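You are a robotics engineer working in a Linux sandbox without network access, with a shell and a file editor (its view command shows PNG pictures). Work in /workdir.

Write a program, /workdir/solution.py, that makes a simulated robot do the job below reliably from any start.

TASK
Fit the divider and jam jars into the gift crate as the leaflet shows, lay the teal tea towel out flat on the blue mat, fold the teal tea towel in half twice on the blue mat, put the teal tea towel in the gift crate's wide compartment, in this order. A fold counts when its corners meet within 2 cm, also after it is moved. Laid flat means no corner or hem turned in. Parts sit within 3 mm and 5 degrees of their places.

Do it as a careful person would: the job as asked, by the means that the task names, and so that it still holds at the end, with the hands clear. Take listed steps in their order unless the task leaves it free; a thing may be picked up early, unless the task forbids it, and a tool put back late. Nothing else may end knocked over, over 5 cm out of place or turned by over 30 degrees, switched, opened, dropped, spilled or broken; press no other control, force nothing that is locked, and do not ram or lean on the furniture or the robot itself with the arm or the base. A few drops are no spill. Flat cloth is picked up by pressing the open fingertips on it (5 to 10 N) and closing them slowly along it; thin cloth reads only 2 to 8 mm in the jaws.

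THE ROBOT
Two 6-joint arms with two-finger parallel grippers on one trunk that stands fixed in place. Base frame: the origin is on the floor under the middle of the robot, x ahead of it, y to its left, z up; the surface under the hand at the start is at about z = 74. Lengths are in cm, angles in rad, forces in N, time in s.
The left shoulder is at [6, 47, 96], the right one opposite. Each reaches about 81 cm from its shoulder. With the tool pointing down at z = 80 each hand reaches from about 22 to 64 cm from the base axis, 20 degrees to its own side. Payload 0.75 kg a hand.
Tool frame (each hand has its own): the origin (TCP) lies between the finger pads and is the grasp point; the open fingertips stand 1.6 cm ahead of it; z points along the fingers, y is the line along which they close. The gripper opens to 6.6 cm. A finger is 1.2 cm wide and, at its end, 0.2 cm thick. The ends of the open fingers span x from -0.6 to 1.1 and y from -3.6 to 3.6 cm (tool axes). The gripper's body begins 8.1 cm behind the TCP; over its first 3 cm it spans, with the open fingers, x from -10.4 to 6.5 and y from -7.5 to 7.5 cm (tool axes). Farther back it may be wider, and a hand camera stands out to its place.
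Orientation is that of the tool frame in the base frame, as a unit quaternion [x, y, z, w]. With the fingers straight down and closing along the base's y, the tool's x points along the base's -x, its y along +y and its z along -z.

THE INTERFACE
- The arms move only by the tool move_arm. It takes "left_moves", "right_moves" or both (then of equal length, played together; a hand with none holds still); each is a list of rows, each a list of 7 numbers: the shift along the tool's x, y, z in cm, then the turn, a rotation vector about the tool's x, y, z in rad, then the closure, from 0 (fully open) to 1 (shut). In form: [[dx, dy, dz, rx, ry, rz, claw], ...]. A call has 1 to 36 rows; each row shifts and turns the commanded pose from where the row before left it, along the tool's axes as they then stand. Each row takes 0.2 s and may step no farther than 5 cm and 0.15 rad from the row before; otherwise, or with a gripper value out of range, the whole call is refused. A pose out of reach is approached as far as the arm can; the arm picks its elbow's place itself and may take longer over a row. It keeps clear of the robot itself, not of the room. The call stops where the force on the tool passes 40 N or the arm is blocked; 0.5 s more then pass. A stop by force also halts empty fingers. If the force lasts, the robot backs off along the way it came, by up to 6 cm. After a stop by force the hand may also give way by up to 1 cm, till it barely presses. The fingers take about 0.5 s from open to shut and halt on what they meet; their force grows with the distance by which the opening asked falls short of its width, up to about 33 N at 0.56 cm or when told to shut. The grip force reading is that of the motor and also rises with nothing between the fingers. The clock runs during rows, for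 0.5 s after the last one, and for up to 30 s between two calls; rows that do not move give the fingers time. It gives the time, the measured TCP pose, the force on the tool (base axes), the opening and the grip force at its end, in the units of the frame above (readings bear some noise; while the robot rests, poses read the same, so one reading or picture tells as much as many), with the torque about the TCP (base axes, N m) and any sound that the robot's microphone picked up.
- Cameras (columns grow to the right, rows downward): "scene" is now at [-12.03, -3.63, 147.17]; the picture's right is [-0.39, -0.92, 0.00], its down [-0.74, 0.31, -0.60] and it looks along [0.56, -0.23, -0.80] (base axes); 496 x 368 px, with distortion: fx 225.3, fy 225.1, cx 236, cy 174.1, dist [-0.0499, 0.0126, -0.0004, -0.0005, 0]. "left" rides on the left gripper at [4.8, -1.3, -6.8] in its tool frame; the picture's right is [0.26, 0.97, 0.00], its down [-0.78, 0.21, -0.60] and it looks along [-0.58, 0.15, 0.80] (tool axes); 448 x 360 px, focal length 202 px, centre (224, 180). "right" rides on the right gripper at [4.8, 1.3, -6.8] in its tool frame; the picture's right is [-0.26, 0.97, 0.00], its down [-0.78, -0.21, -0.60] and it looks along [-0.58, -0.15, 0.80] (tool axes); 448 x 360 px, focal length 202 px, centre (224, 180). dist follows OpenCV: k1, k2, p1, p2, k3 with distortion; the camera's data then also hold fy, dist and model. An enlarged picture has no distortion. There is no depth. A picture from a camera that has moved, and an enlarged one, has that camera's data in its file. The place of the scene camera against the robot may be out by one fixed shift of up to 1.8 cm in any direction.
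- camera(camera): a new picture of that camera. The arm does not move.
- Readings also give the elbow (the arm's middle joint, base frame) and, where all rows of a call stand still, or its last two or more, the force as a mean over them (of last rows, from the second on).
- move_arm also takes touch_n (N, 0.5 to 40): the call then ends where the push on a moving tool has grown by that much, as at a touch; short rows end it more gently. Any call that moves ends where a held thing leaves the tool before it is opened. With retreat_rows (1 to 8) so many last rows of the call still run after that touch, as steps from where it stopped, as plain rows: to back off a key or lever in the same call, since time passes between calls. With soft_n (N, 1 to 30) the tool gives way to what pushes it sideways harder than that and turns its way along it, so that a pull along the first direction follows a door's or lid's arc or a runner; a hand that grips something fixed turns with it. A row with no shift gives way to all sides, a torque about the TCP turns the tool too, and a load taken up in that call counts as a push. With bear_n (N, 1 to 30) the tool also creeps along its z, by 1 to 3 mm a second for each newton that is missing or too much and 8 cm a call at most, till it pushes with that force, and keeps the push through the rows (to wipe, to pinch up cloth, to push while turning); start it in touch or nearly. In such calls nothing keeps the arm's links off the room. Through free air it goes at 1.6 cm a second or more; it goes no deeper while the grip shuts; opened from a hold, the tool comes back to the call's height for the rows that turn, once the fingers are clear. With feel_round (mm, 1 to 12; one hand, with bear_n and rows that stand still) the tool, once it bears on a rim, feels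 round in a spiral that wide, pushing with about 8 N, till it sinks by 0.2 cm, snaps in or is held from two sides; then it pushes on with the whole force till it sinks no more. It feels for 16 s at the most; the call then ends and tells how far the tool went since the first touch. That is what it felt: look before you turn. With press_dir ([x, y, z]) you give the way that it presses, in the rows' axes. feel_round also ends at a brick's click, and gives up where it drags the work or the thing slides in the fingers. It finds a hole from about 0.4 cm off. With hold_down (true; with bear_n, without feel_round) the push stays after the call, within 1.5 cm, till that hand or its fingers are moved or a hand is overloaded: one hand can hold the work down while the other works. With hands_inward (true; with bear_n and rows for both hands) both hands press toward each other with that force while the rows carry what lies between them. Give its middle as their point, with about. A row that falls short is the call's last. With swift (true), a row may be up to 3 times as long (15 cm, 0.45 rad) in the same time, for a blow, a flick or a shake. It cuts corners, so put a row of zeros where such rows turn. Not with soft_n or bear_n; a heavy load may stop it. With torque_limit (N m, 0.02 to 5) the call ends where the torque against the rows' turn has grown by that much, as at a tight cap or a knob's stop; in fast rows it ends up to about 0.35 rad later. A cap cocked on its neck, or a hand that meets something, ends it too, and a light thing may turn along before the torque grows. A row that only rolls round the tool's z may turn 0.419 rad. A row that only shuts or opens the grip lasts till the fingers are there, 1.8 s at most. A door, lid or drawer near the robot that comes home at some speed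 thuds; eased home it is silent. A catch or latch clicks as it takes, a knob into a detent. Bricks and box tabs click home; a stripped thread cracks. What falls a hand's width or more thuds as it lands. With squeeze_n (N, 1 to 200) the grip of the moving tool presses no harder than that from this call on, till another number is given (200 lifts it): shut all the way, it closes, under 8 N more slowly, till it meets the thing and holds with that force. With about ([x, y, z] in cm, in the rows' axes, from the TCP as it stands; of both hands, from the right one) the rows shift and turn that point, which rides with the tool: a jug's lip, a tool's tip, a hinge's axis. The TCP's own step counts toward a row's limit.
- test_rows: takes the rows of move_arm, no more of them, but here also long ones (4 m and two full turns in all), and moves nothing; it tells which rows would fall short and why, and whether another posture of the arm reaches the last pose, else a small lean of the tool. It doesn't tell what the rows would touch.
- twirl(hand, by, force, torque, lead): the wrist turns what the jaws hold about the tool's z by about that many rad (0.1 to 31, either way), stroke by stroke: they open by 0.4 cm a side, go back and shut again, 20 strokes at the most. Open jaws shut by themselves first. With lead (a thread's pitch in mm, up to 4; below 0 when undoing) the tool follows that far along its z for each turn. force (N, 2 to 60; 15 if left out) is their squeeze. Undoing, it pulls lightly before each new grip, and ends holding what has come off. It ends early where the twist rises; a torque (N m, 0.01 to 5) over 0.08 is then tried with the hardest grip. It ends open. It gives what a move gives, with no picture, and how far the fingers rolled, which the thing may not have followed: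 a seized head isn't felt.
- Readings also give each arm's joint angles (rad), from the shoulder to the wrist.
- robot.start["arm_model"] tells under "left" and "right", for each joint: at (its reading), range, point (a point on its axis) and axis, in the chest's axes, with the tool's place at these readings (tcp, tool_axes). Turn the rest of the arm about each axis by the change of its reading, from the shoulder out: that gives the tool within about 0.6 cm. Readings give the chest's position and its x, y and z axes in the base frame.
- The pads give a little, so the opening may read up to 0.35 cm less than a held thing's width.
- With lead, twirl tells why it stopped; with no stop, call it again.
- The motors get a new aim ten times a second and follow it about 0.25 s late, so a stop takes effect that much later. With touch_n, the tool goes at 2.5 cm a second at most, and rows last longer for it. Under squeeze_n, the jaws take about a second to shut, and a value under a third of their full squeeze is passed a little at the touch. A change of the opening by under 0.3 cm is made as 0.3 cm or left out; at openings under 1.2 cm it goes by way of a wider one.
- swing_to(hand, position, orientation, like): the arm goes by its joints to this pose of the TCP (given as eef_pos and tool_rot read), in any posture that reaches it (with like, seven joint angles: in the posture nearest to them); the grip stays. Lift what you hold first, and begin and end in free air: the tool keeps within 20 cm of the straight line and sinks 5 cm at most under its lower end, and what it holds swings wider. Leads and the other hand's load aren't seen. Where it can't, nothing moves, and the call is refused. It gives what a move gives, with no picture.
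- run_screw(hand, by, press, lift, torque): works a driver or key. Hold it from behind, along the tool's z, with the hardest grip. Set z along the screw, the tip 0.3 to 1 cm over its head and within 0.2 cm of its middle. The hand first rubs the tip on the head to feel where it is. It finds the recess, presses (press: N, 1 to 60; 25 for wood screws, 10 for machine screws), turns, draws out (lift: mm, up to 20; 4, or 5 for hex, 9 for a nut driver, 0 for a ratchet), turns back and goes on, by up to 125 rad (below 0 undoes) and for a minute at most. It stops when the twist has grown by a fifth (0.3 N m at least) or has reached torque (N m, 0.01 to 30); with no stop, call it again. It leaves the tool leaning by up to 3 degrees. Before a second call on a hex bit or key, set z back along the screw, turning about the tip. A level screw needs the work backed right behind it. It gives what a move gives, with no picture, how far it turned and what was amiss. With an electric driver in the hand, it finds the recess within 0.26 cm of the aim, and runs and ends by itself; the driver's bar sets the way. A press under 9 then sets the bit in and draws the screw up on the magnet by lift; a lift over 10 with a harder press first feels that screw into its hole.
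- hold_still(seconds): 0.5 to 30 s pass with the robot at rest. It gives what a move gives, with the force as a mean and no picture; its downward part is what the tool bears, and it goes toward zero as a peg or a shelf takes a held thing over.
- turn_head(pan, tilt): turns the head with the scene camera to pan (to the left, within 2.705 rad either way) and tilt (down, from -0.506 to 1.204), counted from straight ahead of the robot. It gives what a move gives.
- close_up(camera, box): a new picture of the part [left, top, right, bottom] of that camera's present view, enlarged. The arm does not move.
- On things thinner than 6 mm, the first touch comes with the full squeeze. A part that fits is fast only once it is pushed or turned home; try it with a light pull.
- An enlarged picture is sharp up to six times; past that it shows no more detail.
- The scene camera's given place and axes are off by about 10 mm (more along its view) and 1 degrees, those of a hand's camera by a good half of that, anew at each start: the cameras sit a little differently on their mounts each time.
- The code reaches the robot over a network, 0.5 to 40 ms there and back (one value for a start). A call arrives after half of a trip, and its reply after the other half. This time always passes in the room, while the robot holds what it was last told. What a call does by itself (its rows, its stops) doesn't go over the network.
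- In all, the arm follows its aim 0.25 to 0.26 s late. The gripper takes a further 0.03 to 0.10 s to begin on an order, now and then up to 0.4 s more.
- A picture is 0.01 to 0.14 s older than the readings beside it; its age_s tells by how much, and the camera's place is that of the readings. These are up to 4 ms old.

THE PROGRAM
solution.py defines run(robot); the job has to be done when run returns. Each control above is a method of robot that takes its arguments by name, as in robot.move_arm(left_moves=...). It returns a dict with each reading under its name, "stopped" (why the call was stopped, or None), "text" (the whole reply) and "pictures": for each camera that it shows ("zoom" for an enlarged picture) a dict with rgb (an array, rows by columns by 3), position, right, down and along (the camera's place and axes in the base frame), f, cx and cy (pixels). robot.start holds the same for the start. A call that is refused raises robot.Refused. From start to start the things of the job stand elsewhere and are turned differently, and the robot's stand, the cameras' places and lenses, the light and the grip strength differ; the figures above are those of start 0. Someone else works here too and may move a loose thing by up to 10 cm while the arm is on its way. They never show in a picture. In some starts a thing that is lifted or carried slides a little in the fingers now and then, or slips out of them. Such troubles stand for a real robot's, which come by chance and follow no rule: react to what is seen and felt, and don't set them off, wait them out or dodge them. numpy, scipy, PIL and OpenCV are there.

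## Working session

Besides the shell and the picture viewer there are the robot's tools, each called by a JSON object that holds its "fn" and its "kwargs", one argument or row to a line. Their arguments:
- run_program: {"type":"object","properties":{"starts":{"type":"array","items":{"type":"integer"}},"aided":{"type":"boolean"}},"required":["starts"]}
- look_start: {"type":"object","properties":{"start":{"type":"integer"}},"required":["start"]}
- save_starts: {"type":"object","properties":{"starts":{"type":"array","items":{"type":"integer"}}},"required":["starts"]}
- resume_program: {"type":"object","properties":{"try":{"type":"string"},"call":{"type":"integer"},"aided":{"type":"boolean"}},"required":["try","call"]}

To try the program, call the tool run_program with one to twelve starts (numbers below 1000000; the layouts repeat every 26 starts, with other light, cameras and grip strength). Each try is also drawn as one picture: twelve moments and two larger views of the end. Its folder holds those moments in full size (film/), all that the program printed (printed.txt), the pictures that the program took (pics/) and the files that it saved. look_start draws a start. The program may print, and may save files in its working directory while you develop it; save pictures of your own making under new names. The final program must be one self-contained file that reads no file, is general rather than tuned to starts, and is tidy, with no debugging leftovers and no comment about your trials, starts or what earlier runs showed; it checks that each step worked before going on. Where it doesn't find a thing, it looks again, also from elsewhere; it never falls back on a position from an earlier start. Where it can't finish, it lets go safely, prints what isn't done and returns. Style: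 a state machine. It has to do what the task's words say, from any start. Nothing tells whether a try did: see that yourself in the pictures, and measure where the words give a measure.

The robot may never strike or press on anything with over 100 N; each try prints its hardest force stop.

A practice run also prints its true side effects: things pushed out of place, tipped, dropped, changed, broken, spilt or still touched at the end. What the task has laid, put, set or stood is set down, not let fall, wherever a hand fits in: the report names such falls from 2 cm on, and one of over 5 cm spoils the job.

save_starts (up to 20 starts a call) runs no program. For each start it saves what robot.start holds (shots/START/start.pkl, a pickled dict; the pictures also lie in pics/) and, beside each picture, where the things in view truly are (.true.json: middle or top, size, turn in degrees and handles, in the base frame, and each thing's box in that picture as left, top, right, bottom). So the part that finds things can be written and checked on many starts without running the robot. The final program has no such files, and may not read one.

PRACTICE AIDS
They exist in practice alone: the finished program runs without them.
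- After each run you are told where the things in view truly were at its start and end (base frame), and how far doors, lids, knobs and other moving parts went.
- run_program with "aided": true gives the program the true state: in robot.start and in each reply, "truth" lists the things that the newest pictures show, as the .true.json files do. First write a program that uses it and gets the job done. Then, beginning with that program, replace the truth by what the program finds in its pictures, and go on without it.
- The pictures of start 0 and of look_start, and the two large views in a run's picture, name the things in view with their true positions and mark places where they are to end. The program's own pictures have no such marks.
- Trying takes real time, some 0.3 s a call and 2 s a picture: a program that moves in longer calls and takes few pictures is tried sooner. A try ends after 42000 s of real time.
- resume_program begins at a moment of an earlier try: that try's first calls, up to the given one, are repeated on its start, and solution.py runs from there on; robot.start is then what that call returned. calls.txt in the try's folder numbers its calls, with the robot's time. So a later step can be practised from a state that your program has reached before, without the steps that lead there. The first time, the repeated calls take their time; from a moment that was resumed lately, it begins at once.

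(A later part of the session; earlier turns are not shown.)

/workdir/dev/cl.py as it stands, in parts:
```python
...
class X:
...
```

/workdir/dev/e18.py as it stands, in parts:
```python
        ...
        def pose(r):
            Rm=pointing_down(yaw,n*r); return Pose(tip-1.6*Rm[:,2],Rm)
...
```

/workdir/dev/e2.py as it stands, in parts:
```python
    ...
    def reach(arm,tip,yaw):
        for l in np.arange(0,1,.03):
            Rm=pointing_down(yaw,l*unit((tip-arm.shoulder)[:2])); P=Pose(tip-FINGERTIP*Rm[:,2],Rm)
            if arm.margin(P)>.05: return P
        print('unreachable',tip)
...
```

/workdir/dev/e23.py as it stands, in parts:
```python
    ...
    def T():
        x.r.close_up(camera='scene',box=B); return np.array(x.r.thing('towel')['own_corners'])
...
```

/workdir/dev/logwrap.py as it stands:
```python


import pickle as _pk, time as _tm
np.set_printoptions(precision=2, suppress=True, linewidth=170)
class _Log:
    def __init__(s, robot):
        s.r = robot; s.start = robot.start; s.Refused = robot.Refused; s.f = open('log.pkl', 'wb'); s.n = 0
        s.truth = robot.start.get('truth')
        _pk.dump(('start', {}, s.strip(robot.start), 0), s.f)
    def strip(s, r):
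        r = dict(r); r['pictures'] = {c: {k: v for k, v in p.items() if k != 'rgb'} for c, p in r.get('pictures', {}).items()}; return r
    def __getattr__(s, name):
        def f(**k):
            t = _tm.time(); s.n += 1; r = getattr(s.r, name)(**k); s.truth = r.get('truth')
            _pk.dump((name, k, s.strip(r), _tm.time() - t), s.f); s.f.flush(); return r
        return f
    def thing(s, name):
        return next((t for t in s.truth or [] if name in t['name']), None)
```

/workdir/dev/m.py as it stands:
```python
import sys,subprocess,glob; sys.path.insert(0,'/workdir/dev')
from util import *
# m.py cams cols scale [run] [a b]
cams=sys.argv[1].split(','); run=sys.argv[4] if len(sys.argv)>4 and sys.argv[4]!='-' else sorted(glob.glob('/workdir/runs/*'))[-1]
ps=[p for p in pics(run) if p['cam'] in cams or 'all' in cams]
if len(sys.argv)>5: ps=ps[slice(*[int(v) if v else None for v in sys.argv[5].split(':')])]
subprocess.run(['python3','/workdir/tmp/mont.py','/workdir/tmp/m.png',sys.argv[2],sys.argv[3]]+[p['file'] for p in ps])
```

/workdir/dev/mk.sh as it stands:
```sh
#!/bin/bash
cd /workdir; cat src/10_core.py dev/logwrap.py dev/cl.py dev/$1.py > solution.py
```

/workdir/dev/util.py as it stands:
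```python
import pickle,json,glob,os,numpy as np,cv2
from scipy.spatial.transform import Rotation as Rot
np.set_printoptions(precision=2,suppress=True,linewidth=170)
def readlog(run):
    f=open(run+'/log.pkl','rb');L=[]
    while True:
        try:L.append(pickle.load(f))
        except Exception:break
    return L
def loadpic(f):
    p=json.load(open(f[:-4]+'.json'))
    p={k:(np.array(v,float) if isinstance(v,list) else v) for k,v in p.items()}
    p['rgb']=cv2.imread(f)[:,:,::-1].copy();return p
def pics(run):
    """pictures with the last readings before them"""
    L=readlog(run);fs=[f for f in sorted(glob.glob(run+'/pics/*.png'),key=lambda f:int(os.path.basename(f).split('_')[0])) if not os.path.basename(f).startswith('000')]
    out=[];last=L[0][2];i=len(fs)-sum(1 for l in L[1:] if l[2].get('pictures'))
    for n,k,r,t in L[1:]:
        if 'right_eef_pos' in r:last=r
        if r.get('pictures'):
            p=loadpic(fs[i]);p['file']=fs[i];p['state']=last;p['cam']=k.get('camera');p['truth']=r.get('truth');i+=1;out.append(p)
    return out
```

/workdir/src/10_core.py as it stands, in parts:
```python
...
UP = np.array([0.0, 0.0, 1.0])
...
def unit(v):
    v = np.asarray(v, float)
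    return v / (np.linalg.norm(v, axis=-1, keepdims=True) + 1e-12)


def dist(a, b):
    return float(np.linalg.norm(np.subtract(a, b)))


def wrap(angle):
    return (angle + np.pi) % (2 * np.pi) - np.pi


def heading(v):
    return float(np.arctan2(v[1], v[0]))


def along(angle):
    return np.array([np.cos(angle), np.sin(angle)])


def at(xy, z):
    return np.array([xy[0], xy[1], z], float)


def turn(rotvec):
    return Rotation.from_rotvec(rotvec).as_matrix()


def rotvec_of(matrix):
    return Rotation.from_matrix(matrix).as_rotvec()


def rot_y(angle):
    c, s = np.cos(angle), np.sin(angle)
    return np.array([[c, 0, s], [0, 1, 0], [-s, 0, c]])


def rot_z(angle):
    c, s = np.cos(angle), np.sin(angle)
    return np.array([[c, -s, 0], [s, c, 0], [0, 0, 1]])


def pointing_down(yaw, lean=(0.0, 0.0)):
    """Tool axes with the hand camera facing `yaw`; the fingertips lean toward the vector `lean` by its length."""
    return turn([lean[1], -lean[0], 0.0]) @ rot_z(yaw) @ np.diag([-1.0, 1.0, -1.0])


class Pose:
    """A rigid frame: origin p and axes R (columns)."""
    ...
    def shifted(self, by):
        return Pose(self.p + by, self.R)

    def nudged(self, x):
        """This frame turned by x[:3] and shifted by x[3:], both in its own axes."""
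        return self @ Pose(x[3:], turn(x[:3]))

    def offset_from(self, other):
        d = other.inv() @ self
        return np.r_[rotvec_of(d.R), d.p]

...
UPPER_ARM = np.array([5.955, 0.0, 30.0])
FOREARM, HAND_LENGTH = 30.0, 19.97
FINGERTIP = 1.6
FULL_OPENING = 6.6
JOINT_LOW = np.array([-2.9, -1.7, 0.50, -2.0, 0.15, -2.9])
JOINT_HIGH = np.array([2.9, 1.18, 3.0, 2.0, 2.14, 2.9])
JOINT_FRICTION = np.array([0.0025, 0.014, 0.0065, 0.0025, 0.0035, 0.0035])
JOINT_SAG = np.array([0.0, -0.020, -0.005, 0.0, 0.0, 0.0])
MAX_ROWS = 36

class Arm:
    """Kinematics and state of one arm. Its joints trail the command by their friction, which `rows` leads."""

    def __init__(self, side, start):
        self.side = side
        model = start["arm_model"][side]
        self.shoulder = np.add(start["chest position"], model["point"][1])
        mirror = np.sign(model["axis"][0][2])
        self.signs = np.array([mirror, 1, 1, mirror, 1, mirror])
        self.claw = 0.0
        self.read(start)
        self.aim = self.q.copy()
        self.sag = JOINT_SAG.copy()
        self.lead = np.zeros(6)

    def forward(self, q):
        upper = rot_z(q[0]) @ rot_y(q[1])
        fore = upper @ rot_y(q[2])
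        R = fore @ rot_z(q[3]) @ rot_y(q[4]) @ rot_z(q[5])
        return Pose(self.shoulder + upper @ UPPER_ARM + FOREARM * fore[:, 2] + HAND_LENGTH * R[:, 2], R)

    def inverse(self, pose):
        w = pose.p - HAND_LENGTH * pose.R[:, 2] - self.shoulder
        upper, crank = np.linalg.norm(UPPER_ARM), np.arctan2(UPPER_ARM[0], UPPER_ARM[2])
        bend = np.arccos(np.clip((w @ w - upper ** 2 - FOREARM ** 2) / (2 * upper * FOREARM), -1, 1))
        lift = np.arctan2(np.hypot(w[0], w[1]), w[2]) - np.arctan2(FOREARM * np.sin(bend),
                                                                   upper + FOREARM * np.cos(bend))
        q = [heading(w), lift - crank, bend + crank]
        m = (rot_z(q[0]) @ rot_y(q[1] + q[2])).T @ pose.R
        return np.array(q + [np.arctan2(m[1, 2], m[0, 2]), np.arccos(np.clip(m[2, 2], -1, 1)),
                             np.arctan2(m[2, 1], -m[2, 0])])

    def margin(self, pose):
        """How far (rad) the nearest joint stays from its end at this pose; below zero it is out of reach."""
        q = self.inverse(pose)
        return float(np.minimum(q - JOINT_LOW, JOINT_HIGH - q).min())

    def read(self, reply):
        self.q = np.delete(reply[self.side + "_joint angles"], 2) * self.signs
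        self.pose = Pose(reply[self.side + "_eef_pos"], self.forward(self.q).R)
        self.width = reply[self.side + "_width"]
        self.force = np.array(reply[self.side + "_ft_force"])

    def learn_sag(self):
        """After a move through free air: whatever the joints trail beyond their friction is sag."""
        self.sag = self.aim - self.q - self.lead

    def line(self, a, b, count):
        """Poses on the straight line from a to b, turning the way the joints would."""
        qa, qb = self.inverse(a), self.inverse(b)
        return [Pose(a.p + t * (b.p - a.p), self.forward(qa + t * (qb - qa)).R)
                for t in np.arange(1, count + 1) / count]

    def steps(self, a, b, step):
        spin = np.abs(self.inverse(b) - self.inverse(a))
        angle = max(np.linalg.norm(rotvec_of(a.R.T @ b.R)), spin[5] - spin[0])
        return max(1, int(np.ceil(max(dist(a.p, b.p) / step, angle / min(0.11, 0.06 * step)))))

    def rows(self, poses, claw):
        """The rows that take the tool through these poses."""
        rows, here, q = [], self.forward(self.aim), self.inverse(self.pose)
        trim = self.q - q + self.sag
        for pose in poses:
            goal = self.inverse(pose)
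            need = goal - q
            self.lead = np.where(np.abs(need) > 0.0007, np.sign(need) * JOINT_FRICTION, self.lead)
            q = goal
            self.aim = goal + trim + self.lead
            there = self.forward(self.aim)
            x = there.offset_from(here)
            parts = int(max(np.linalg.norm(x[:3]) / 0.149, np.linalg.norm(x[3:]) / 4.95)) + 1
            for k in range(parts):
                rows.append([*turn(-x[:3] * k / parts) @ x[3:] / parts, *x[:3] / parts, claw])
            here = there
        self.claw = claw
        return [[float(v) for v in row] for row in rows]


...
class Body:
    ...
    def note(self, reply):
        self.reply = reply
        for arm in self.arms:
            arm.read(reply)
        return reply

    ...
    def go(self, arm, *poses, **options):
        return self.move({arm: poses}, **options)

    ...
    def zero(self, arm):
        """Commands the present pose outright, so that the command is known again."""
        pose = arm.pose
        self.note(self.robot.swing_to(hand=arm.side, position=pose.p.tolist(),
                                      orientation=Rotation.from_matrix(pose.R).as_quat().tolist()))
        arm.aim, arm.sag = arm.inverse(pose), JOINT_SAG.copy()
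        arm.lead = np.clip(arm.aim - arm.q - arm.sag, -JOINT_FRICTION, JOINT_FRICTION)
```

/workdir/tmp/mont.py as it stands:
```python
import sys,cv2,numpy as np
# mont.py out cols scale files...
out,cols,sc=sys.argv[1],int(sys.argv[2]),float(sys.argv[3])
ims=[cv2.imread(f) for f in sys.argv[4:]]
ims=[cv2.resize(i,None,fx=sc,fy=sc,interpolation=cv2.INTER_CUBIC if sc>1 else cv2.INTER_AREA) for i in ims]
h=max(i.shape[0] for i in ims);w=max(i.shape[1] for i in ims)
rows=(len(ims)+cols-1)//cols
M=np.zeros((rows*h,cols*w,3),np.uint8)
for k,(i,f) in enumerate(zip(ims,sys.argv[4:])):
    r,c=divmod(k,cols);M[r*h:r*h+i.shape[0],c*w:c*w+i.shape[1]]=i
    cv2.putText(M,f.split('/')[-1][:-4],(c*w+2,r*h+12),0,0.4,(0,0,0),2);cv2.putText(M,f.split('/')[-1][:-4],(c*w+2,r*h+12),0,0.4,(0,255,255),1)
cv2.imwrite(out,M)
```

```bash
cd /workdir; python3 - <<'EOF'
import sys; sys.path.insert(0,'dev')
from util import *
np.set_printoptions(precision=3)
Q=[]
for run in sorted(glob.glob('runs/*')):
    if not os.path.exists(run+'/log.pkl'): continue
    for n,k,r,t in readlog(run):
        for s in('left','right'):
            if s+'_joint angles' in r: Q.append(r[s+'_joint angles'])
Q=np.array(Q); print(Q.min(0),Q.max(0)); print(np.histogram(Q[:,3],np.arange(.3,1,.03))); print(np.histogram(Q[:,1],np.arange(1,1.3,.02)))
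print(Q[np.argsort(Q[:,3])[:40:4]])
EOF
grep -l test_rows dev/*.py; grep -h -A12 test_rows dev/e[1-9].py | head -60
```

```text
[-0.386 -0.37   0.     0.316 -0.654  0.325 -2.512] [1.223 1.243 0.    2.466 1.072 2.189 2.806]
(array([ 2,  1,  1,  0,  0,  4,  6,  3,  9,  5,  8, 19, 82, 52, 84, 61, 49, 24, 25, 50, 46, 15, 28]), array([0.3 , 0.33, 0.36, 0.39, 0.42, 0.45, 0.48, 0.51, 0.54, 0.57, 0.6 , 0.63, 0.66, 0.69, 0.72, 0.75, 0.78, 0.81, 0.84, 0.87, 0.9 , 0.93, 0.96, 0.99]))
(array([31, 47, 15, 58, 82, 90, 56, 10,  8,  0,  5,  8,  2,  0,  0]), array([1.  , 1.02, 1.04, 1.06, 1.08, 1.1 , 1.12, 1.14, 1.16, 1.18, 1.2 , 1.22, 1.24, 1.26, 1.28, 1.3 ]))
[[ 0.974  1.239  0.     0.316 -0.01   0.857  0.452]
 [ 0.538  1.161  0.     0.454  0.106  1.377 -0.183]
 [ 0.967  1.208  0.     0.482 -0.443  0.719  0.688]
 [ 0.538  1.154  0.     0.487  0.115  1.363 -0.187]
 [ 0.934  1.213  0.     0.531 -0.005  1.115  0.934]
 [ 0.649  0.864  0.     0.555  0.019  1.501  1.449]
 [ 0.892  1.073  0.     0.564  0.063  1.365  0.89 ]
 [ 0.733  0.536  0.     0.59  -0.002  1.806  0.133]
 [ 0.539  1.107  0.     0.604  0.124  1.281 -0.199]
 [ 1.105  1.173  0.     0.62   0.002  1.07  -0.005]]
```

```bash
cd /workdir; cat > dev/e24.py <<'EOF'
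def run(robot):
    x=X(robot); b=x.b; L,R=b.arms
    np.set_printoptions(precision=3)
    for a in b.arms: b.zero(a)
    for z,lean,hd in((80,0,-.6),(80,.3,-.6),(80,.55,-.9),(95,0,-.9),(118,0,-1.1)):
        f=along(hd); Rm=pointing_down(hd,f*lean); P=lambda r: Pose(at(L.shoulder[:2]+f*r,z)-1.6*Rm[:,2],Rm)
        r=40
        while L.inverse(P(r))[2]>.95: r+=.5
        b.go(L,P(r)); b.zero(L)
        d=(Rm.T@at(f,0)*.5).tolist()
        t=x.r.test_rows(left_moves=[d+[0,0,0,1]]*16); print(z,lean,r,t['text'][:420].replace('\n',' '))
        for k in range(1,8):
            rep=b.note(x.r.move_arm(left_moves=[d+[0,0,0,1]]*2)); print('  ',r+k,L.inverse(P(r+k))[1:3],L.q[1:3],L.pose.p-P(r+k).p,str(rep['stopped'])[:60],[l for l in rep['text'].split('\n') if 'reach' in l or 'short' in l])
        b.zero(L); b.go(L,P(r-4))
EOF
dev/mk.sh e24
```

```text
(no output)
```

{"fn": "run_program", "kwargs": {
  "starts": [0]
}}

```text
start 0: the program ran to its end; ended at 55 s after 62 calls; force stops 0; side effects: none; picture: runs/031_start0/film.png
truly, at the start (base frame, cm): crate divider middle [51.5, -46.5, 77.0], turned 170.0 degrees; strawberry jam jar middle [39.1, -49.0, 78.0], turned 170.0 degrees; quince jam jar middle [44.8, -54.3, 78.0], turned 170.0 degrees; gooseberry jam jar middle [40.6, -40.1, 78.0], turned 170.0 degrees; rhubarb jam jar middle [47.7, -37.0, 78.0], turned 170.0 degrees; blackberry jam jar middle [46.2, -45.6, 78.0], turned 170.0 degrees; teal tea towel middle [45.3, 19.8, 75.5], its own corners [[56.1, 5.2, 74.1], [66.2, 19.0, 74.1], [25.9, 18.1, 74.1], [34.6, 8.8, 74.1]], 37% lying open; blue mat top [45.0, -7.0, 74.0], turned -90.0 degrees; gift crate's wide compartment top [45.5, -45.5, 74.6], turned 170.0 degrees; gift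 crate middle [49.0, -46.1, 76.1], turned 170.0 degrees
truly, at the end (base frame, cm): crate divider middle [51.5, -46.5, 77.0], turned 170.0 degrees; strawberry jam jar middle [39.1, -49.0, 78.0], turned 170.0 degrees; quince jam jar middle [44.8, -54.3, 78.0], turned 170.0 degrees; gooseberry jam jar middle [40.6, -40.1, 78.0], turned 170.0 degrees; rhubarb jam jar middle [47.7, -37.0, 78.0], turned 170.0 degrees; blackberry jam jar middle [46.2, -45.6, 78.0], turned 170.0 degrees; teal tea towel middle [45.3, 19.8, 75.5], its own corners [[56.0, 5.1, 74.1], [66.2, 19.0, 74.1], [25.9, 18.1, 74.1], [34.6, 8.8, 74.1]], 37% lying open; blue mat top [45.0, -7.0, 74.0], turned -90.0 degrees; gift crate's wide compartment top [45.5, -45.5, 74.6], turned 170.0 degrees; gift crate middle [49.0, -46.1, 76.1], turned 170.0 degrees
ow 11: the arm is stretched; short by 0.5 cm and 0.0 rad; no clear posture reaches the last pose from here; it does with the tool turned by [-0.401, -0.332, 0.0] rad about the base axes)
   53.5 [0.681 0.856] [0.654 0.92 ] [-0.166  0.498 -0.53 ] None []
   54.5 [0.738 0.753] [0.71 0.82] [-0.148  0.481 -0.5  ] None []
   55.5 [0.807 0.626] [0.773 0.705] [-0.119  0.425 -0.49 ] None []
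   56.5 [0.904 0.442] [0.85  0.562] [-0.131  0.448 -0.55 ] None []
   57.5 [1.031 0.196] [1.011 0.253] [-0.083  0.371 -0.55 ] None []
   58.5 [1.037 0.196] [1.012 0.248] [-0.694  1.145 -0.51 ] None ['left hand out of reach, approached as far as the arm can: row 1 (row 1: the arm is stretched; short by 0.6 cm and 0.0 rad)']
   59.5 [1.042 0.196] [1.012 0.248] [-1.316  1.928 -0.51 ] None ['left hand out of reach, approached as far as the arm can: row 1 (row 1: the arm is stretched; short by 0.4 cm and 0.0 rad)']
118 0 40 left hand would fall short: row 3, 5, 7, 9, 11, 13, 15 (row 3: joint 5 at its end (1 is at the shoulder); short by 0.5 cm and 0.0 rad; no clear posture reaches the last pose from here; it does with the tool turned by [-0.471, -0.244, 0.0] rad about the base axes)
   41 [0.402 0.513] [0.36  0.588] [-0.137  0.31  -0.09 ] None []
   42 [0.524 0.291] [0.368 0.576] [-0.491  1.091 -0.12 ] None ['left hand out of reach, approached as far as the arm can: row 1 (row 1: joint 5 at its end (1 is at the shoulder); short by 0.5 cm and 0.0 rad)']
   43 [0.583 0.196] [0.393 0.539] [-0.795  1.602 -0.25 ] None ['left hand out of reach, approached as far as the arm can: row 2 (row 2: joint 5 at its end (1 is at the shoulder); short by 0.6 cm and 0.0 rad)']
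   44 [0.594 0.196] [0.396 0.539] [-1.098  2.213 -0.37 ] None ['left hand out of reach, approached as far as the arm can: row 2 (row 2: joint 5 at its end (1 is at the shoulder); short by 0.6 cm and 0.0 rad)']
   45 [0.606 0.196] [0.417 0.508] [-1.332  2.674 -0.51 ] None ['left hand out of reach, approached as far as the arm can: row 2 (row 2: joint 5 at its end (1 is at the shoulder); short by 0.6 cm and 0.0 rad)']
   46 [0.617 0.196] [0.44  0.478] [-1.635  3.256 -0.7  ] None ['left hand out of reach, approached as far as the arm can: row 2 (row 2: joint 5 at its end (1 is at the shoulder); short by 0.7 cm and 0.0 rad)']
   47 [0.627 0.196] [0.443 0.473] [-1.969  3.907 -0.77 ] None ['left hand out of reach, approached as far as the arm can: row 2 (row 2: joint 5 at its end (1 is at the shoulder); short by 0.7 cm and 0.0 rad)']
```

```bash
cd /workdir; head -26 runs/031_start0/printed.txt | cut -c1-330
```

```text
80 0 56.5 left hand would fall short: row 9, 10, 11, 12, 13, 14, 15, 16 (row 9: joint 2 at its end (1 is at the shoulder); short by 0.7 cm and 0.0 rad; no clear posture reaches the last pose from here; it does with the tool turned by [-0.297, -0.436, 0.0] rad about the base axes)
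   57.5 [0.975 0.808] [0.979 0.826] [-0.397  0.367 -0.75 ] None []
   58.5 [1.037 0.688] [1.045 0.7  ] [-0.342  0.292 -0.85 ] None []
   59.5 [1.118 0.526] [1.126 0.539] [-0.317  0.286 -0.83 ] None []
   60.5 [1.283 0.196] [1.223 0.342] [-0.543  0.361 -0.83 ] None []
   61.5 [1.285 0.196] [1.225 0.34 ] [-1.348  0.916 -0.81 ] None ['left hand out of reach, approached as far as the arm can: row 1 (row 1: joint 2 at its end (1 is at the shoulder); short by 0.7 cm and 0.0 rad)']
   62.5 [1.286 0.196] [1.244 0.3  ] [-2.103  1.44  -0.83 ] None ['left hand out of reach, approached as far as the arm can: row 1 (row 1: joint 2 at its end (1 is at the shoulder); short by 0.4 cm and 0.0 rad)']
   63.5 [1.287 0.196] [1.246 0.351] [-3.209  2.165 -2.41 ] None ['left hand out of reach, approached as far as the arm can: row 1 (row 1: joint 2 at its end (1 is at the shoulder); short by 0.4 cm and 0.0 rad)']
80 0.3 63.0 left hand would fall short: row 9, 10, 11, 12, 13, 14, 15, 16 (row 9: joint 2 at its end (1 is at the shoulder); short by 0.6 cm and 0.0 rad; no clear posture reaches the last pose from here; it does with the tool turned by [-0.297, -0.436, 0.0] rad about the base axes)
   64.0 [0.994 0.804] [0.969 0.859] [-0.541  0.41  -0.189] None []
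   65.0 [1.056 0.682] [1.028 0.744] [-0.517  0.385 -0.179] None []
   66.0 [1.138 0.518] [1.094 0.609] [-0.552  0.419 -0.219] None []
   67.0 [1.299 0.196] [1.216 0.37 ] [-0.487  0.384 -0.279] None []
   68.0 [1.3   0.196] [1.229 0.342] [-1.273  0.899 -0.209] None ['left hand out of reach, approached as far as the arm can: row 1 (row 1: joint 2 at its end (1 is at the shoulder); short by 0.5 cm and 0.0 rad)']
   69.0 [1.301 0.196] [1.244 0.311] [-2.048  1.423 -0.249] None ['left hand out of reach, approached as far as the arm can: row 1 (row 1: joint 2 at its end (1 is at the shoulder); short by 0.5 cm and 0.0 rad)']
   70.0 [1.303 0.196] [1.246 0.349] [-3.083  2.108 -1.619] None ['left hand out of reach, approached as far as the arm can: row 1 (row 1: joint 2 at its end (1 is at the shoulder); short by 0.4 cm and 0.0 rad)']
80 0.55 68.0 left hand would fall short: row 8, 9, 10, 11, 12, 13, 14, 15, 16 (row 8: joint 2 at its end (1 is at the shoulder); short by 0.4 cm and 0.0 rad; no clear posture reaches the last pose from here)
   69.0 [1.031 0.808] [1.021 0.834] [-0.421  0.194 -0.324] None []
   70.0 [1.091 0.686] [1.079 0.721] [-0.453  0.218 -0.404] None []
   71.0 [1.173 0.524] [1.161 0.553] [-0.374  0.141 -0.354] None []
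   72.0 [1.336 0.196] [1.239 0.396] [-0.596  0.394 -0.294] None ['left hand out of reach, approached as far as the arm can: row 2 (row 2: joint 2 at its end (1 is at the shoulder); short by 0.4 cm and 0.0 rad)']
   73.0 [1.336 0.196] [1.243 0.419] [-1.328  1.278 -1.244] None ['left hand out of reach, approached as far as the arm can: row 1 (row 1: joint 2 at its end (1 is at the shoulder); short by 0.5 cm and 0.0 rad)']
   74.0 [1.337 0.196] [1.243 0.421] [-1.959  2.051 -1.324] None ['left hand out of reach, approached as far as the arm can: row 1 (row 1: joint 2 at its end (1 is at the shoulder); short by 0.5 cm and 0.0 rad)']
   75.0 [1.337 0.196] [1.243 0.422] [-2.571  2.834 -1.324] None ['left hand out of reach, approached as far as the arm can: row 1 (row 1: joint 2 at its end (1 is at the shoulder); short by 0.4 cm and 0.0 rad)']
95 0 52.5 left hand would fall short: row 11, 12, 13, 14, 15, 16 (row 11: the arm is stretched; short by 0.5 cm and 0.0 rad; no clear posture reaches the last pose from here; it does with the tool turned by [-0.401, -0.332, 0.0] rad about the base axes)
   53.5 [0.681 0.856] [0.654 0.92 ] [-0.166  0.498 -0.53 ] None []
```

```bash
cd /workdir; python3 - <<'EOF'
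s=open('src/10_core.py').read()
a=s.index("class Arm:"); 
new='''class Arm:
    """Kinematics and state of one arm. Its joints trail the command by their friction, which `rows` leads."""

    def __init__(self, side, start):
        self.side = side
        model = start["arm_model"][side]
        self.shoulder = np.add(start["chest position"], model["point"][1])
        mirror = np.sign(model["axis"][0][2])
        self.signs = np.array([mirror, 1, 1, mirror, 1, mirror])
        self.claw = 0.0
        self.read(start)
        self.goal = self.command = self.pose
        self.lead, self.bias = np.zeros(6), np.zeros(6)

    def forward(self, q):
        upper = rot_z(q[0]) @ rot_y(q[1])
        fore = upper @ rot_y(q[2])
        R = fore @ rot_z(q[3]) @ rot_y(q[4]) @ rot_z(q[5])
        return Pose(self.shoulder + upper @ UPPER_ARM + FOREARM * fore[:, 2] + HAND_LENGTH * R[:, 2], R)

    def inverse(self, pose):
        w = pose.p - HAND_LENGTH * pose.R[:, 2] - self.shoulder
        upper, crank = np.linalg.norm(UPPER_ARM), np.arctan2(UPPER_ARM[0], UPPER_ARM[2])
        bend = np.arccos(np.clip((w @ w - upper ** 2 - FOREARM ** 2) / (2 * upper * FOREARM), -1, 1))
        lift = np.arctan2(np.hypot(w[0], w[1]), w[2]) - np.arctan2(FOREARM * np.sin(bend),
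                                                                   upper + FOREARM * np.cos(bend))
        q = [heading(w), lift - crank, bend + crank]
        m = (rot_z(q[0]) @ rot_y(q[1] + q[2])).T @ pose.R
        return np.array(q + [np.arctan2(m[1, 2], m[0, 2]), np.arccos(np.clip(m[2, 2], -1, 1)),
                             np.arctan2(m[2, 1], -m[2, 0])])

    def margin(self, pose):
        """How far (rad) the nearest joint stays from its end at this pose; below zero it is out of reach."""
        q = self.inverse(pose)
        return float(np.minimum(q - JOINT_LOW, JOINT_HIGH - q).min())

    def read(self, reply):
        self.q = np.delete(reply[self.side + "_joint angles"], 2) * self.signs
        self.pose = Pose(reply[self.side + "_eef_pos"], self.forward(self.q).R)
        self.width = reply[self.side + "_width"]
        self.force = np.array(reply[self.side + "_ft_force"])

    @property
    def tip(self):
        return self.pose([0.0, 0.0, FINGERTIP])

    def learn_bias(self):
        """After a move through free air: what the tool missed its goal by is added to later commands."""
        self.bias += np.r_[rotvec_of(self.goal.R @ self.pose.R.T), self.goal.p - self.pose.p]

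    def line(self, a, b, count):
        """Poses on the straight line from a to b, turning the way the joints would."""
        qa, qb = self.inverse(a), self.inverse(b)
        return [Pose(a.p + t * (b.p - a.p), self.forward(qa + t * (qb - qa)).R)
                for t in np.arange(1, count + 1) / count]

    def steps(self, a, b, step):
        spin = np.abs(self.inverse(b) - self.inverse(a))
        angle = max(np.linalg.norm(rotvec_of(a.R.T @ b.R)), spin[5] - spin[0])
        return max(1, int(np.ceil(max(dist(a.p, b.p) / step, angle / min(0.11, 0.06 * step)))))

    def commands(self, poses):
        """The commands under which the tool passes through these poses."""
        commands, q = [], self.inverse(self.pose)
        for self.goal in poses:
            need = self.inverse(self.goal) - q
            self.lead = np.where(np.abs(need) > 0.0007, np.sign(need) * JOINT_FRICTION, self.lead)
            q = q + need
            there = self.forward(q + self.lead + JOINT_SAG)
            commands.append(Pose(there.p + self.bias[3:], turn(self.bias[:3]) @ there.R))
        return commands

    def rows(self, commands, claws):
        """Gives (row, command after it) for each row that it takes to pass through these commands."""
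        rows, here = [], self.command
        for there, claw in zip(commands, claws):
            x = there.offset_from(here)
            parts = int(max(np.linalg.norm(x[:3]) / 0.149, np.linalg.norm(x[3:]) / 4.95)) + 1
            for k in range(parts):
                row = [*turn(-x[:3] * k / parts) @ x[3:] / parts, *x[:3] / parts, claw]
                rows.append(([float(v) for v in row], here.nudged(x * (k + 1) / parts)))
            here = there
        return rows


def claw_for(opening):
    return float(np.clip(1 - opening / FULL_OPENING, 0, 1))


class Body:
    """The robot's two arms and head."""

    def __init__(self, robot):
        self.robot = robot
        self.left, self.right = Arm("left", robot.start), Arm("right", robot.start)
        self.arms = (self.left, self.right)
        self.reply = robot.start

    def note(self, reply):
        self.reply = reply
        for arm in self.arms:
            arm.read(reply)
        return reply

    def send(self, rows, **options):
        """Plays {arm: rows}, going on where only a slip of the held thing ends a call; gives any other stop."""
        count = max(len(r) for r in rows.values())
        rows = {arm: r + [([0.0] * 6 + r[-1][0][6:], r[-1][1])] * (count - len(r)) for arm, r in rows.items()}
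        done = 0
        while done < count:
            part = {arm: r[done:done + MAX_ROWS] for arm, r in rows.items()}
            stopped = self.note(self.robot.move_arm(**{arm.side + "_moves": [row for row, _ in r]
                                                       for arm, r in part.items()}, **options))["stopped"]
            row = re.search(r"row (\\d+)", stopped or "")
            played = int(row.group(1)) if row else min(MAX_ROWS, count - done)
            for arm, r in part.items():
                before = r[played - 2][1] if played > 1 else arm.command
                arm.claw, arm.command = r[played - 1][0][6], r[played - 1][1]
                if stopped:
                    way = unit(arm.command.p - before.p)
                    arm.command = arm.command.shifted(way * (way @ (arm.pose.p - arm.command.p)))
            if stopped and "left the tool" not in stopped:
                return stopped
            done += played
        return None

    def move(self, routes, step=3.5, opening=None, free=True, **options):
        """Takes each arm of {arm: [poses]} through its poses on straight lines, all in step."""
        paths = {arm: [] for arm in routes}
        last = {arm: arm.pose for arm in routes}
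        for goals in zip(*routes.values()):
            count = max(arm.steps(last[arm], goal, step) for arm, goal in zip(routes, goals))
            for arm, goal in zip(routes, goals):
                paths[arm] += arm.line(last[arm], goal, count)
                last[arm] = goal
        stopped = self.send({arm: arm.rows(arm.commands(path),
                                           [arm.claw if opening is None else claw_for(opening)] * len(path))
                             for arm, path in paths.items()}, **options)
        if free and not stopped:
            for arm in routes:
                arm.learn_bias()
        return stopped

    def go(self, arm, *poses, **options):
        return self.move({arm: poses}, **options)

    def grip(self, arms, opening, count=1, wait=0, **options):
        """Brings the fingers to this opening over `count` rows."""
        claws = {arm: [*np.linspace(arm.claw, claw_for(opening), count + 1)[1:], *[claw_for(opening)] * wait]
                 for arm in arms}
        return self.send({arm: arm.rows([arm.command] * len(c), c) for arm, c in claws.items()}, **options)

    def press(self, arm, force, shifts, openings):
        """Bears down with this force while the tool passes through the shifts and the fingers through the openings."""
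        start, ahead = arm.command, arm.command.p - arm.pose.p
        rows = arm.rows([start.shifted(shift) for shift in shifts], [claw_for(w) for w in openings])
        stopped = self.send({arm: rows}, bear_n=force, press_dir=(start.R.T @ -UP).tolist())
        arm.command = Pose(at(arm.command.p, arm.pose.p[2] + ahead[2]), arm.command.R)
        return stopped

    def zero(self, arm):
        """Commands the present pose outright, so that the command is known again."""
        arm.command = arm.pose
        self.note(self.robot.swing_to(hand=arm.side, position=arm.command.p.tolist(),
                                      orientation=Rotation.from_matrix(arm.command.R).as_quat().tolist()))
        arm.bias = np.zeros(6)
'''
s='import re\n\n'+s[:a]+new
open('src/10_core.py','w').write(s)
EOF
cp dev/cl.py dev/cl_old.py
cat > dev/cl.py <<'EOF'
def perp(v): return np.array([-v[1],v[0]])
class X:
    def __init__(s,robot):
        s.r=_Log(robot); s.b=Body(s.r); s.L,s.R=s.b.arms
        for a in s.b.arms: a.claw=claw_for(a.width) if a.width>1 else 1.; s.b.zero(a)
    def home(s):
        s.b.move({s.L:[s.L.pose.shifted([0,0,6]),Pose([32,40,100],pointing_down(0))],s.R:[s.R.pose.shifted([0,0,6]),Pose([32,-40,100],pointing_down(0))]})
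    def T(s,box=[160,100,330,230]):
        s.r.close_up(camera='scene',box=box); s.t=s.r.thing('towel'); s.c=np.array(s.t['own_corners']); return s.c
    def hand(s,a): s.r.close_up(camera=a.side,box=[84,20,364,244])
def cc(s,tag='',box=[160,100,330,230]):
    s.T(box); t=s.t; print(s.r.n,tag,'w',s.L.width,s.R.width,'top',t['top_z'],t['lies_open'],s.c.tolist()); return s.c[:,:2]
def tool(arm,tip,yaw,level=True,extra=(0,0)):
    tip=np.array(tip,float); f=along(yaw); r=unit((tip-arm.shoulder)[:2]); dr=f*np.sign(f@r) if level else r
    for l in np.arange(0,.7,.02):
        Rm=pointing_down(yaw,dr*l+np.array(extra)); P=Pose(tip-1.6*Rm[:,2],Rm)
        if arm.margin(P)>.03 and arm.inverse(P)[2]>np.interp(l,[0,.35,.6],[1.1,1.,.6]): return P
    print('unreachable',arm.side,tip,yaw); return P
def hover(s,arm,P,opening,h=.7):
    b=s.b; far=dist(arm.pose.p,P.p)>10
    b.go(arm,*([P.shifted([0,0,8])] if far else []),P.shifted([0,0,3]),opening=opening)
    b.go(arm,P.shifted([0,0,h]),step=1); return arm.pose.p-P.p
def cpinch(s,arm,C,d,yaw,w=5,inset=1.4,force=5,travel=None,roll=0,n=14,lift=2.5):
    """outer finger lands `inset` from C along d and travels inward while the jaws shut"""
    travel=w if travel is None else travel
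    G=C+d*(inset+travel); Q=tool(arm,at(G,74.2),yaw,extra=d*roll)
    yo=Q.R[:,1]*np.sign(Q.R[:,1]@at(d,0))
    P=Q.shifted(at(-d*travel,0)+yo*w/2); e=hover(s,arm,P,w)
    k=np.r_[np.zeros(7),np.arange(1,n+1)/n,1,1]
    st=s.b.press(arm,force,[at(Q.p-P.p,0)*t for t in k],w*(1-k)); e1=arm.pose.p-Q.p
    s.b.go(arm,Q.shifted([0,0,lift]),step=1); print(' pinch',arm.side,arm.width,e,e1,arm.pose.p-Q.p,st or '',end=' ')
    return G
def pair(s,keys,span,ya,step=2.5):
    """keys: (x,y,h,angle of the line R->L); ya: tool yaws relative to that line"""
    ro={a:[tool(a,at(np.array([x,y])+sg*span/2*along(t),74.2+h),t+ya[a],level=h<3) for x,y,h,t in keys] for a,sg in((s.L,1),(s.R,-1))}
    st=s.b.move(ro,step=step)
    if st: print('STOP',st[:100])
def release(s,outs,w=5,n=8,up=5):
    b=s.b; k=np.arange(1,n+1)/n
    b.send({a:a.rows([a.command.shifted(at(o,0)*w/2*t) for t in k],[claw_for(w*t) for t in k]) for a,o in outs.items()})
    b.move({a:[a.pose.shifted(at(o*.5,1.5)),a.pose.shifted(at(o*.5,up))] for a,o in outs.items()},step=1)
EOF
cat > dev/e23.py <<'EOF'
def run(robot):
    x=X(robot); b=x.b; L,R=b.arms; T=x.T
    for k,(w,inset,roll,force) in enumerate([(5,1.4,0,5),(4,1.4,0,5),(5,1.4,0.04,5),(5,1.4,-.04,5),(4,1.4,0,9),(5,.6,0,5),(3,1.4,0,9)]):
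        for i,a in ((0,L),(1,L),(3,R)):
            c=T(); C=c[i,:2]; d=unit(unit(c[(i+1)%4,:2]-C)+unit(c[i-1,:2]-C)); yaw=heading(perp(d))
            if np.cos(yaw-heading(C-a.shoulder[:2]))<0: yaw=wrap(yaw+np.pi)
            p=cpinch(x,a,C,d,yaw,w,inset,force,roll=roll); c1=T(); x.hand(a)
            b.go(a,tool(a,at(p,74.5),yaw),step=1)
            release(x,{a:-d},w); c2=T(); x.hand(a)
            print((w,inset,roll,force),i,'held',c1[i]-at(p,74),'after',c2[i]-c[i])
EOF
dev/mk.sh e23
```

```text
(no output)
```

{"fn": "resume_program", "kwargs": {
  "try": "runs/011_start0",
  "call": 75,
  "aided": true
}}

```text
start 0: the program ran to its end; ended at 428 s after 254 calls; force stops 0; side effects: none; picture: runs/032_start0/film.png
truly, at the start (base frame, cm): crate divider middle [51.5, -46.5, 77.0], turned 170.0 degrees; strawberry jam jar middle [39.1, -49.0, 78.0], turned 170.0 degrees; quince jam jar middle [44.8, -54.3, 78.0], turned 170.0 degrees; gooseberry jam jar middle [40.6, -40.1, 78.0], turned 170.0 degrees; rhubarb jam jar middle [47.7, -37.0, 78.0], turned 170.0 degrees; blackberry jam jar middle [46.2, -45.6, 78.0], turned 170.0 degrees; teal tea towel middle [45.3, 19.8, 75.5], its own corners [[56.1, 5.2, 74.1], [66.2, 19.0, 74.1], [25.9, 18.1, 74.1], [34.6, 8.8, 74.1]], 37% lying open; blue mat top [45.0, -7.0, 74.0], turned -90.0 degrees; gift crate's wide compartment top [45.5, -45.5, 74.6], turned 170.0 degrees; gift crate middle [49.0, -46.1, 76.1], turned 170.0 degrees
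truly, at the end (base frame, cm): crate divider middle [51.5, -46.5, 77.0], turned 170.0 degrees; strawberry jam jar middle [39.1, -49.0, 78.0], turned 170.0 degrees; quince jam jar middle [44.8, -54.3, 78.0], turned 170.0 degrees; gooseberry jam jar middle [40.6, -40.1, 78.0], turned 170.0 degrees; rhubarb jam jar middle [47.7, -37.0, 78.0], turned 170.0 degrees; blackberry jam jar middle [46.2, -45.6, 78.0], turned 170.0 degrees; teal tea towel middle [49.2, -6.6, 74.2], its own corners [[64.1, 15.2, 74.4], [34.5, 15.6, 74.5], [33.6, -29.2, 74.1], [56.9, -25.0, 74.1]], 91% lying open; blue mat top [45.0, -7.0, 74.0], turned -90.0 degrees; jam gift leaflet middle [78.0, -15.4, 87.3], turned -90.0 degrees; gift crate middle [49.0, -46.1, 76.1], turned 170.0 degrees
3 0.32 0.28] [-0.12  0.24  0.34]  (4, 1.4, 0, 5) 0 held [1.74 3.69 0.7 ] after [-0.6 -0.1 -0.1]
 pinch left 0.22 [-0.16 -0.04  0.6 ] [-0.35 -0.03  0.01] [-0.01  0.22  1.63]  (4, 1.4, 0, 5) 1 held [-0.55  1.08  0.1 ] after [-0.2  0.4  0. ]
 pinch right 0.25 [0.43 0.28 2.1 ] [ 1.67 -0.2   0.16] [-0.3  -0.32  0.49]  (4, 1.4, 0, 5) 3 held [ 0.19 -1.54  0.1 ] after [-0.1 -0.2  0.1]
 pinch left 0.22 [-0.    0.08  0.56] [1.47 0.29 0.36] [-0.16 -0.06  0.39]  (5, 1.4, 0.04, 5) 0 held [0.06 1.89 0.1 ] after [-1.1 -0.4 -0.5]
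 pinch left 0.25 [-0.15 -0.03  0.63] [-0.27 -0.11  0.02] [0.04 0.18 1.7 ]  (5, 1.4, 0.04, 5) 1 held [-0.92  1.52  0.6 ] after [-0.2 -0.8  0. ]
 pinch right 0.22 [-0.33 -0.08  0.39] [ 0.86 -0.62  0.1 ] [-0.09  0.    0.81]  (5, 1.4, 0.04, 5) 3 held [ 1.11 -0.93  0.1 ] after [-2.4  1.2 -0.1]
 pinch left 0.22 [ 0.12 -0.08  0.75] [1.41 0.16 0.31] [-0.12  0.14  0.55]  (5, 1.4, -0.04, 5) 0 held [-0.23  2.28  0.6 ] after [-0.8  0.   0.2]
 pinch left 0.22 [-0.06  0.03  0.59] [-0.16 -0.05  0.02] [-0.05  0.1   1.58]  (5, 1.4, -0.04, 5) 1 held [-1.05  1.4   0.1 ] after [ 2.1 -0.4  0. ]
 pinch right 0.25 [0.28 0.03 1.79] [ 1.69 -0.4   0.02] [-0.25 -0.01  0.65]  (5, 1.4, -0.04, 5) 3 held [ 0.59 -1.55  0.1 ] after [-2.   0.3  0. ]
 pinch left 0.22 [-0.14  0.12  0.49] [1.33 0.4  0.35] [0.12 0.21 0.39]  (4, 1.4, 0, 9) 0 held [0.48 2.05 0.1 ] after [-0.9 -0.5 -0.2]
 pinch left 0.32 [ 0.05 -0.07  0.61] [ 0.36 -0.41  0.01] [-0.16  0.19  1.04]  (4, 1.4, 0, 9) 1 held [-1.5   1.54  0.1 ] after [-0.1  0.6  0. ]
 pinch right 0.32 [0.24 0.15 1.87] [ 1.67 -0.09  0.  ] [-0.14 -0.22  0.29]  (4, 1.4, 0, 9) 3 held [ 0.67 -1.76  0.1 ] after [-1.6  0.8  0. ]
 pinch left 0.22 [ 0.03 -0.1   0.69] [1.4  0.23 0.37] [-0.1   0.16  0.42]  (5, 0.6, 0, 5) 0 held [0.38 1.92 0.1 ] after [-0.8  0.   0.1]
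 pinch left 0.22 [-0.11 -0.13  0.57] [ 0.12 -0.5   0.  ] [0.04 0.28 1.29]  (5, 0.6, 0, 5) 1 held [-0.31  0.51  0.4 ] after [0.4 0.1 0.3]
 pinch right 0.22 [-0.19  0.07  0.48] [ 0.7  -0.26 -0.06] [-0.08 -0.08  1.13]  (5, 0.6, 0, 5) 3 held [ 0.95 -1.07  0.1 ] after [-1.9  1.2  0. ]
 pinch left 0.22 [-0.05 -0.09  0.61] [ 1.5  -0.16  0.38] [0.29 0.09 0.42]  (3, 1.4, 0, 9) 0 held [0.72 1.99 0.1 ] after [-0.4  0.1 -0.3]
 pinch left 0.22 [-0.04  0.2   0.66] [0.1  0.06 0.  ] [0.04 0.01 1.45]  (3, 1.4, 0, 9) 1 held [-1.08  1.04  0.6 ] after [-0.1  0.3  0. ]
 pinch right 0.61 [-0.08  0.11  0.8 ] [ 1.44 -0.26 -0.03] [-0.11 -0.17  0.27]  (3, 1.4, 0, 9) 3 held [ 1.42 -1.41  0.1 ] after [-0.9  0.8  0. ]
```

```bash
cd /workdir; python3 dev/m.py left,right 6 0.4
```

```text
(no output)
```

View /workdir/tmp/m.png

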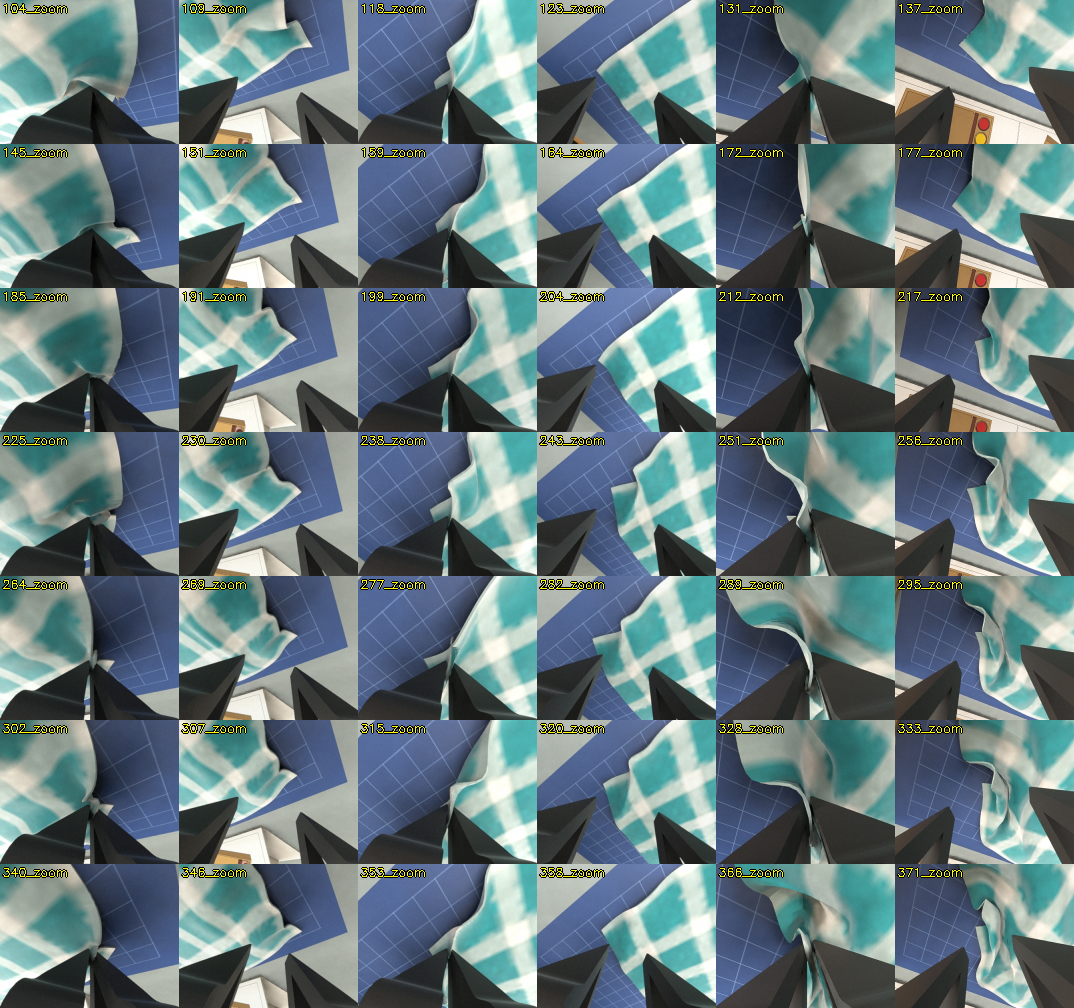

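```bash
cd /workdir; cat >> dev/cl.py <<'EOF'
def jump(s,arm,goal):
    arm.bias=np.zeros(6); arm.command=arm.commands([goal])[0]
    s.b.note(s.r.swing_to(hand=arm.side,position=arm.command.p.tolist(),orientation=Rotation.from_matrix(arm.command.R).as_quat().tolist())); arm.learn_bias()
def cpinch(s,arm,C,d,yaw,w=4,inset=1.4,force=5,travel=None,roll=0,n=12,lift=2):
    travel=w if travel is None else travel
    G=C+d*(inset+travel); Q=tool(arm,at(G,74.2),yaw,extra=d*roll)
    yo=Q.R[:,1]*np.sign(Q.R[:,1]@at(d,0))
    P=Q.shifted(at(-d*travel,0)+yo*w/2); e=hover(s,arm,P,w)
    k=np.r_[np.zeros(7),np.arange(1,n+1)/n,1,1]
    st=s.b.press(arm,force,[at(Q.p-P.p,0)*t for t in k],w*(1-k)); e1=arm.pose.p-Q.p
    jump(s,arm,Q.shifted([0,0,lift])); print(' pinch',arm.side,arm.width,e,e1,arm.pose.p-Q.p,st or '')
    if arm.width<.1: raise Retry
    return G
def smooth(s,arm,out,w=4.5,force=3,n=12,up=5):
    k=np.r_[np.zeros(5),np.arange(1,n+1)/n,1]; p0=arm.pose
    st=s.b.press(arm,force,[at(out,0)*w/2*t for t in k],w*k); e=arm.pose.p-p0.p-at(out,0)*w/2
    jump(s,arm,arm.pose.shifted([0,0,up])); print(' smooth',arm.side,e,st or '')
EOF
cat > dev/e22.py <<'EOF'
def run(robot):
    x=X(robot); b=x.b; L,R=b.arms
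    W=[150,20,370,220]
    c=cc(x)
    e=unit(c[0]-c[1]); m=-perp(e); t=heading(e)
    dL,dR=unit(m-e),unit(m+e); ya={L:-np.pi/4,R:np.pi/4}
    pl=cpinch(x,L,c[0],dL,t+ya[L]); c=cc(x); pr=cpinch(x,R,c[1],dR,t+ya[R]); cc(x,'held')
    mid=(pl+pr)/2; span=dist(pl,pr); print(span); H=np.pi/2; span=25.2
    pair(x,[(*(mid+3*m),10,t),(40,2,25,.5),(36,0,36,1.1),(32,-1,43,H)],span,ya); cc(x,'hang',W)
    pair(x,[(30,-1,42,H),(33,-1,40,H),(37,-1,37,H),(53,-1,20,H)],span,ya,step=1.5); c=cc(x,'half',W)
    e=unit(c[3]-c[2]); m=-perp(e); t=heading(e); g=(c[2]+c[3])/2+3.8*m
    pair(x,[(*(g+16*m),17,t),(*(g+7*m),11,t),(*(g+2*m),5,t),(*g,1.5,t)],span,ya,step=1.5); cc(x,'over')
    pair(x,[(*g,.7,t)],span,ya,step=1)
    x.hand(L); x.hand(R)
    smooth(x,L,unit(e-m)); smooth(x,R,unit(-e-m)); x.hand(L); x.hand(R); x.home(); cc(x,'rel')
EOF
dev/mk.sh e22
```

```text
(no output)
```

{"fn": "resume_program", "kwargs": {
  "try": "runs/011_start0",
  "call": 75,
  "aided": true
}}

```text
start 0: the program crashed; ended at 116 s after 7 calls; force stops 0; side effects: jc towel is still touched; picture: runs/033_start0/film.png
truly, at the start (base frame, cm): crate divider middle [51.5, -46.5, 77.0], turned 170.0 degrees; strawberry jam jar middle [39.1, -49.0, 78.0], turned 170.0 degrees; quince jam jar middle [44.8, -54.3, 78.0], turned 170.0 degrees; gooseberry jam jar middle [40.6, -40.1, 78.0], turned 170.0 degrees; rhubarb jam jar middle [47.7, -37.0, 78.0], turned 170.0 degrees; blackberry jam jar middle [46.2, -45.6, 78.0], turned 170.0 degrees; teal tea towel middle [45.3, 19.8, 75.5], its own corners [[56.1, 5.2, 74.1], [66.2, 19.0, 74.1], [25.9, 18.1, 74.1], [34.6, 8.8, 74.1]], 37% lying open; blue mat top [45.0, -7.0, 74.0], turned -90.0 degrees; gift crate's wide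 compartment top [45.5, -45.5, 74.6], turned 170.0 degrees; gift crate middle [49.0, -46.1, 76.1], turned 170.0 degrees
truly, at the end (base frame, cm): crate divider middle [51.5, -46.5, 77.0], turned 170.0 degrees; strawberry jam jar middle [39.1, -49.0, 78.0], turned 170.0 degrees; quince jam jar middle [44.8, -54.3, 78.0], turned 170.0 degrees; gooseberry jam jar middle [40.6, -40.1, 78.0], turned 170.0 degrees; rhubarb jam jar middle [47.7, -37.0, 78.0], turned 170.0 degrees; blackberry jam jar middle [46.2, -45.6, 78.0], turned 170.0 degrees; teal tea towel middle [47.2, -6.5, 74.1], its own corners [[60.3, 16.2, 74.9], [30.5, 15.7, 74.1], [32.0, -29.5, 74.1], [64.9, -28.4, 74.1]], 98% lying open; blue mat top [45.0, -7.0, 74.0], turned -90.0 degrees; gift crate's wide compartment top [45.5, -45.5, 74.6], turned 170.0 degrees; gift crate middle [49.0, -46.1, 76.1], turned 170.0 degrees; jam gift leaflet middle [78.0, -15.4, 87.3], turned -90.0 degrees
3  w 4.03 3.96 top 75.4 0.98 [[61.3, 15.4, 74.6], [28.1, 14.5, 74.1], [31.8, -30.2, 74.1], [64.8, -28.2, 74.1]]
 pinch left 0.0 [ 0.08 -0.11  0.58] [ 1.25 -0.18  0.3 ] [-0.35  0.25  0.74] 
Traceback (most recent call last):
  File "solution.py", line 359, in run
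    pl=cpinch(x,L,c[0],dL,t+ya[L]); c=cc(x); pr=cpinch(x,R,c[1],dR,t+ya[R]); cc(x,'held')
  File "solution.py", line 347, in cpinch
    if arm.width<.1: raise Retry
                     ^^^^^^^^^^^
<run_path>.Retry
```

```bash
cd /workdir; python3 dev/m.py all 4 0.6
```

```text
(no output)
```

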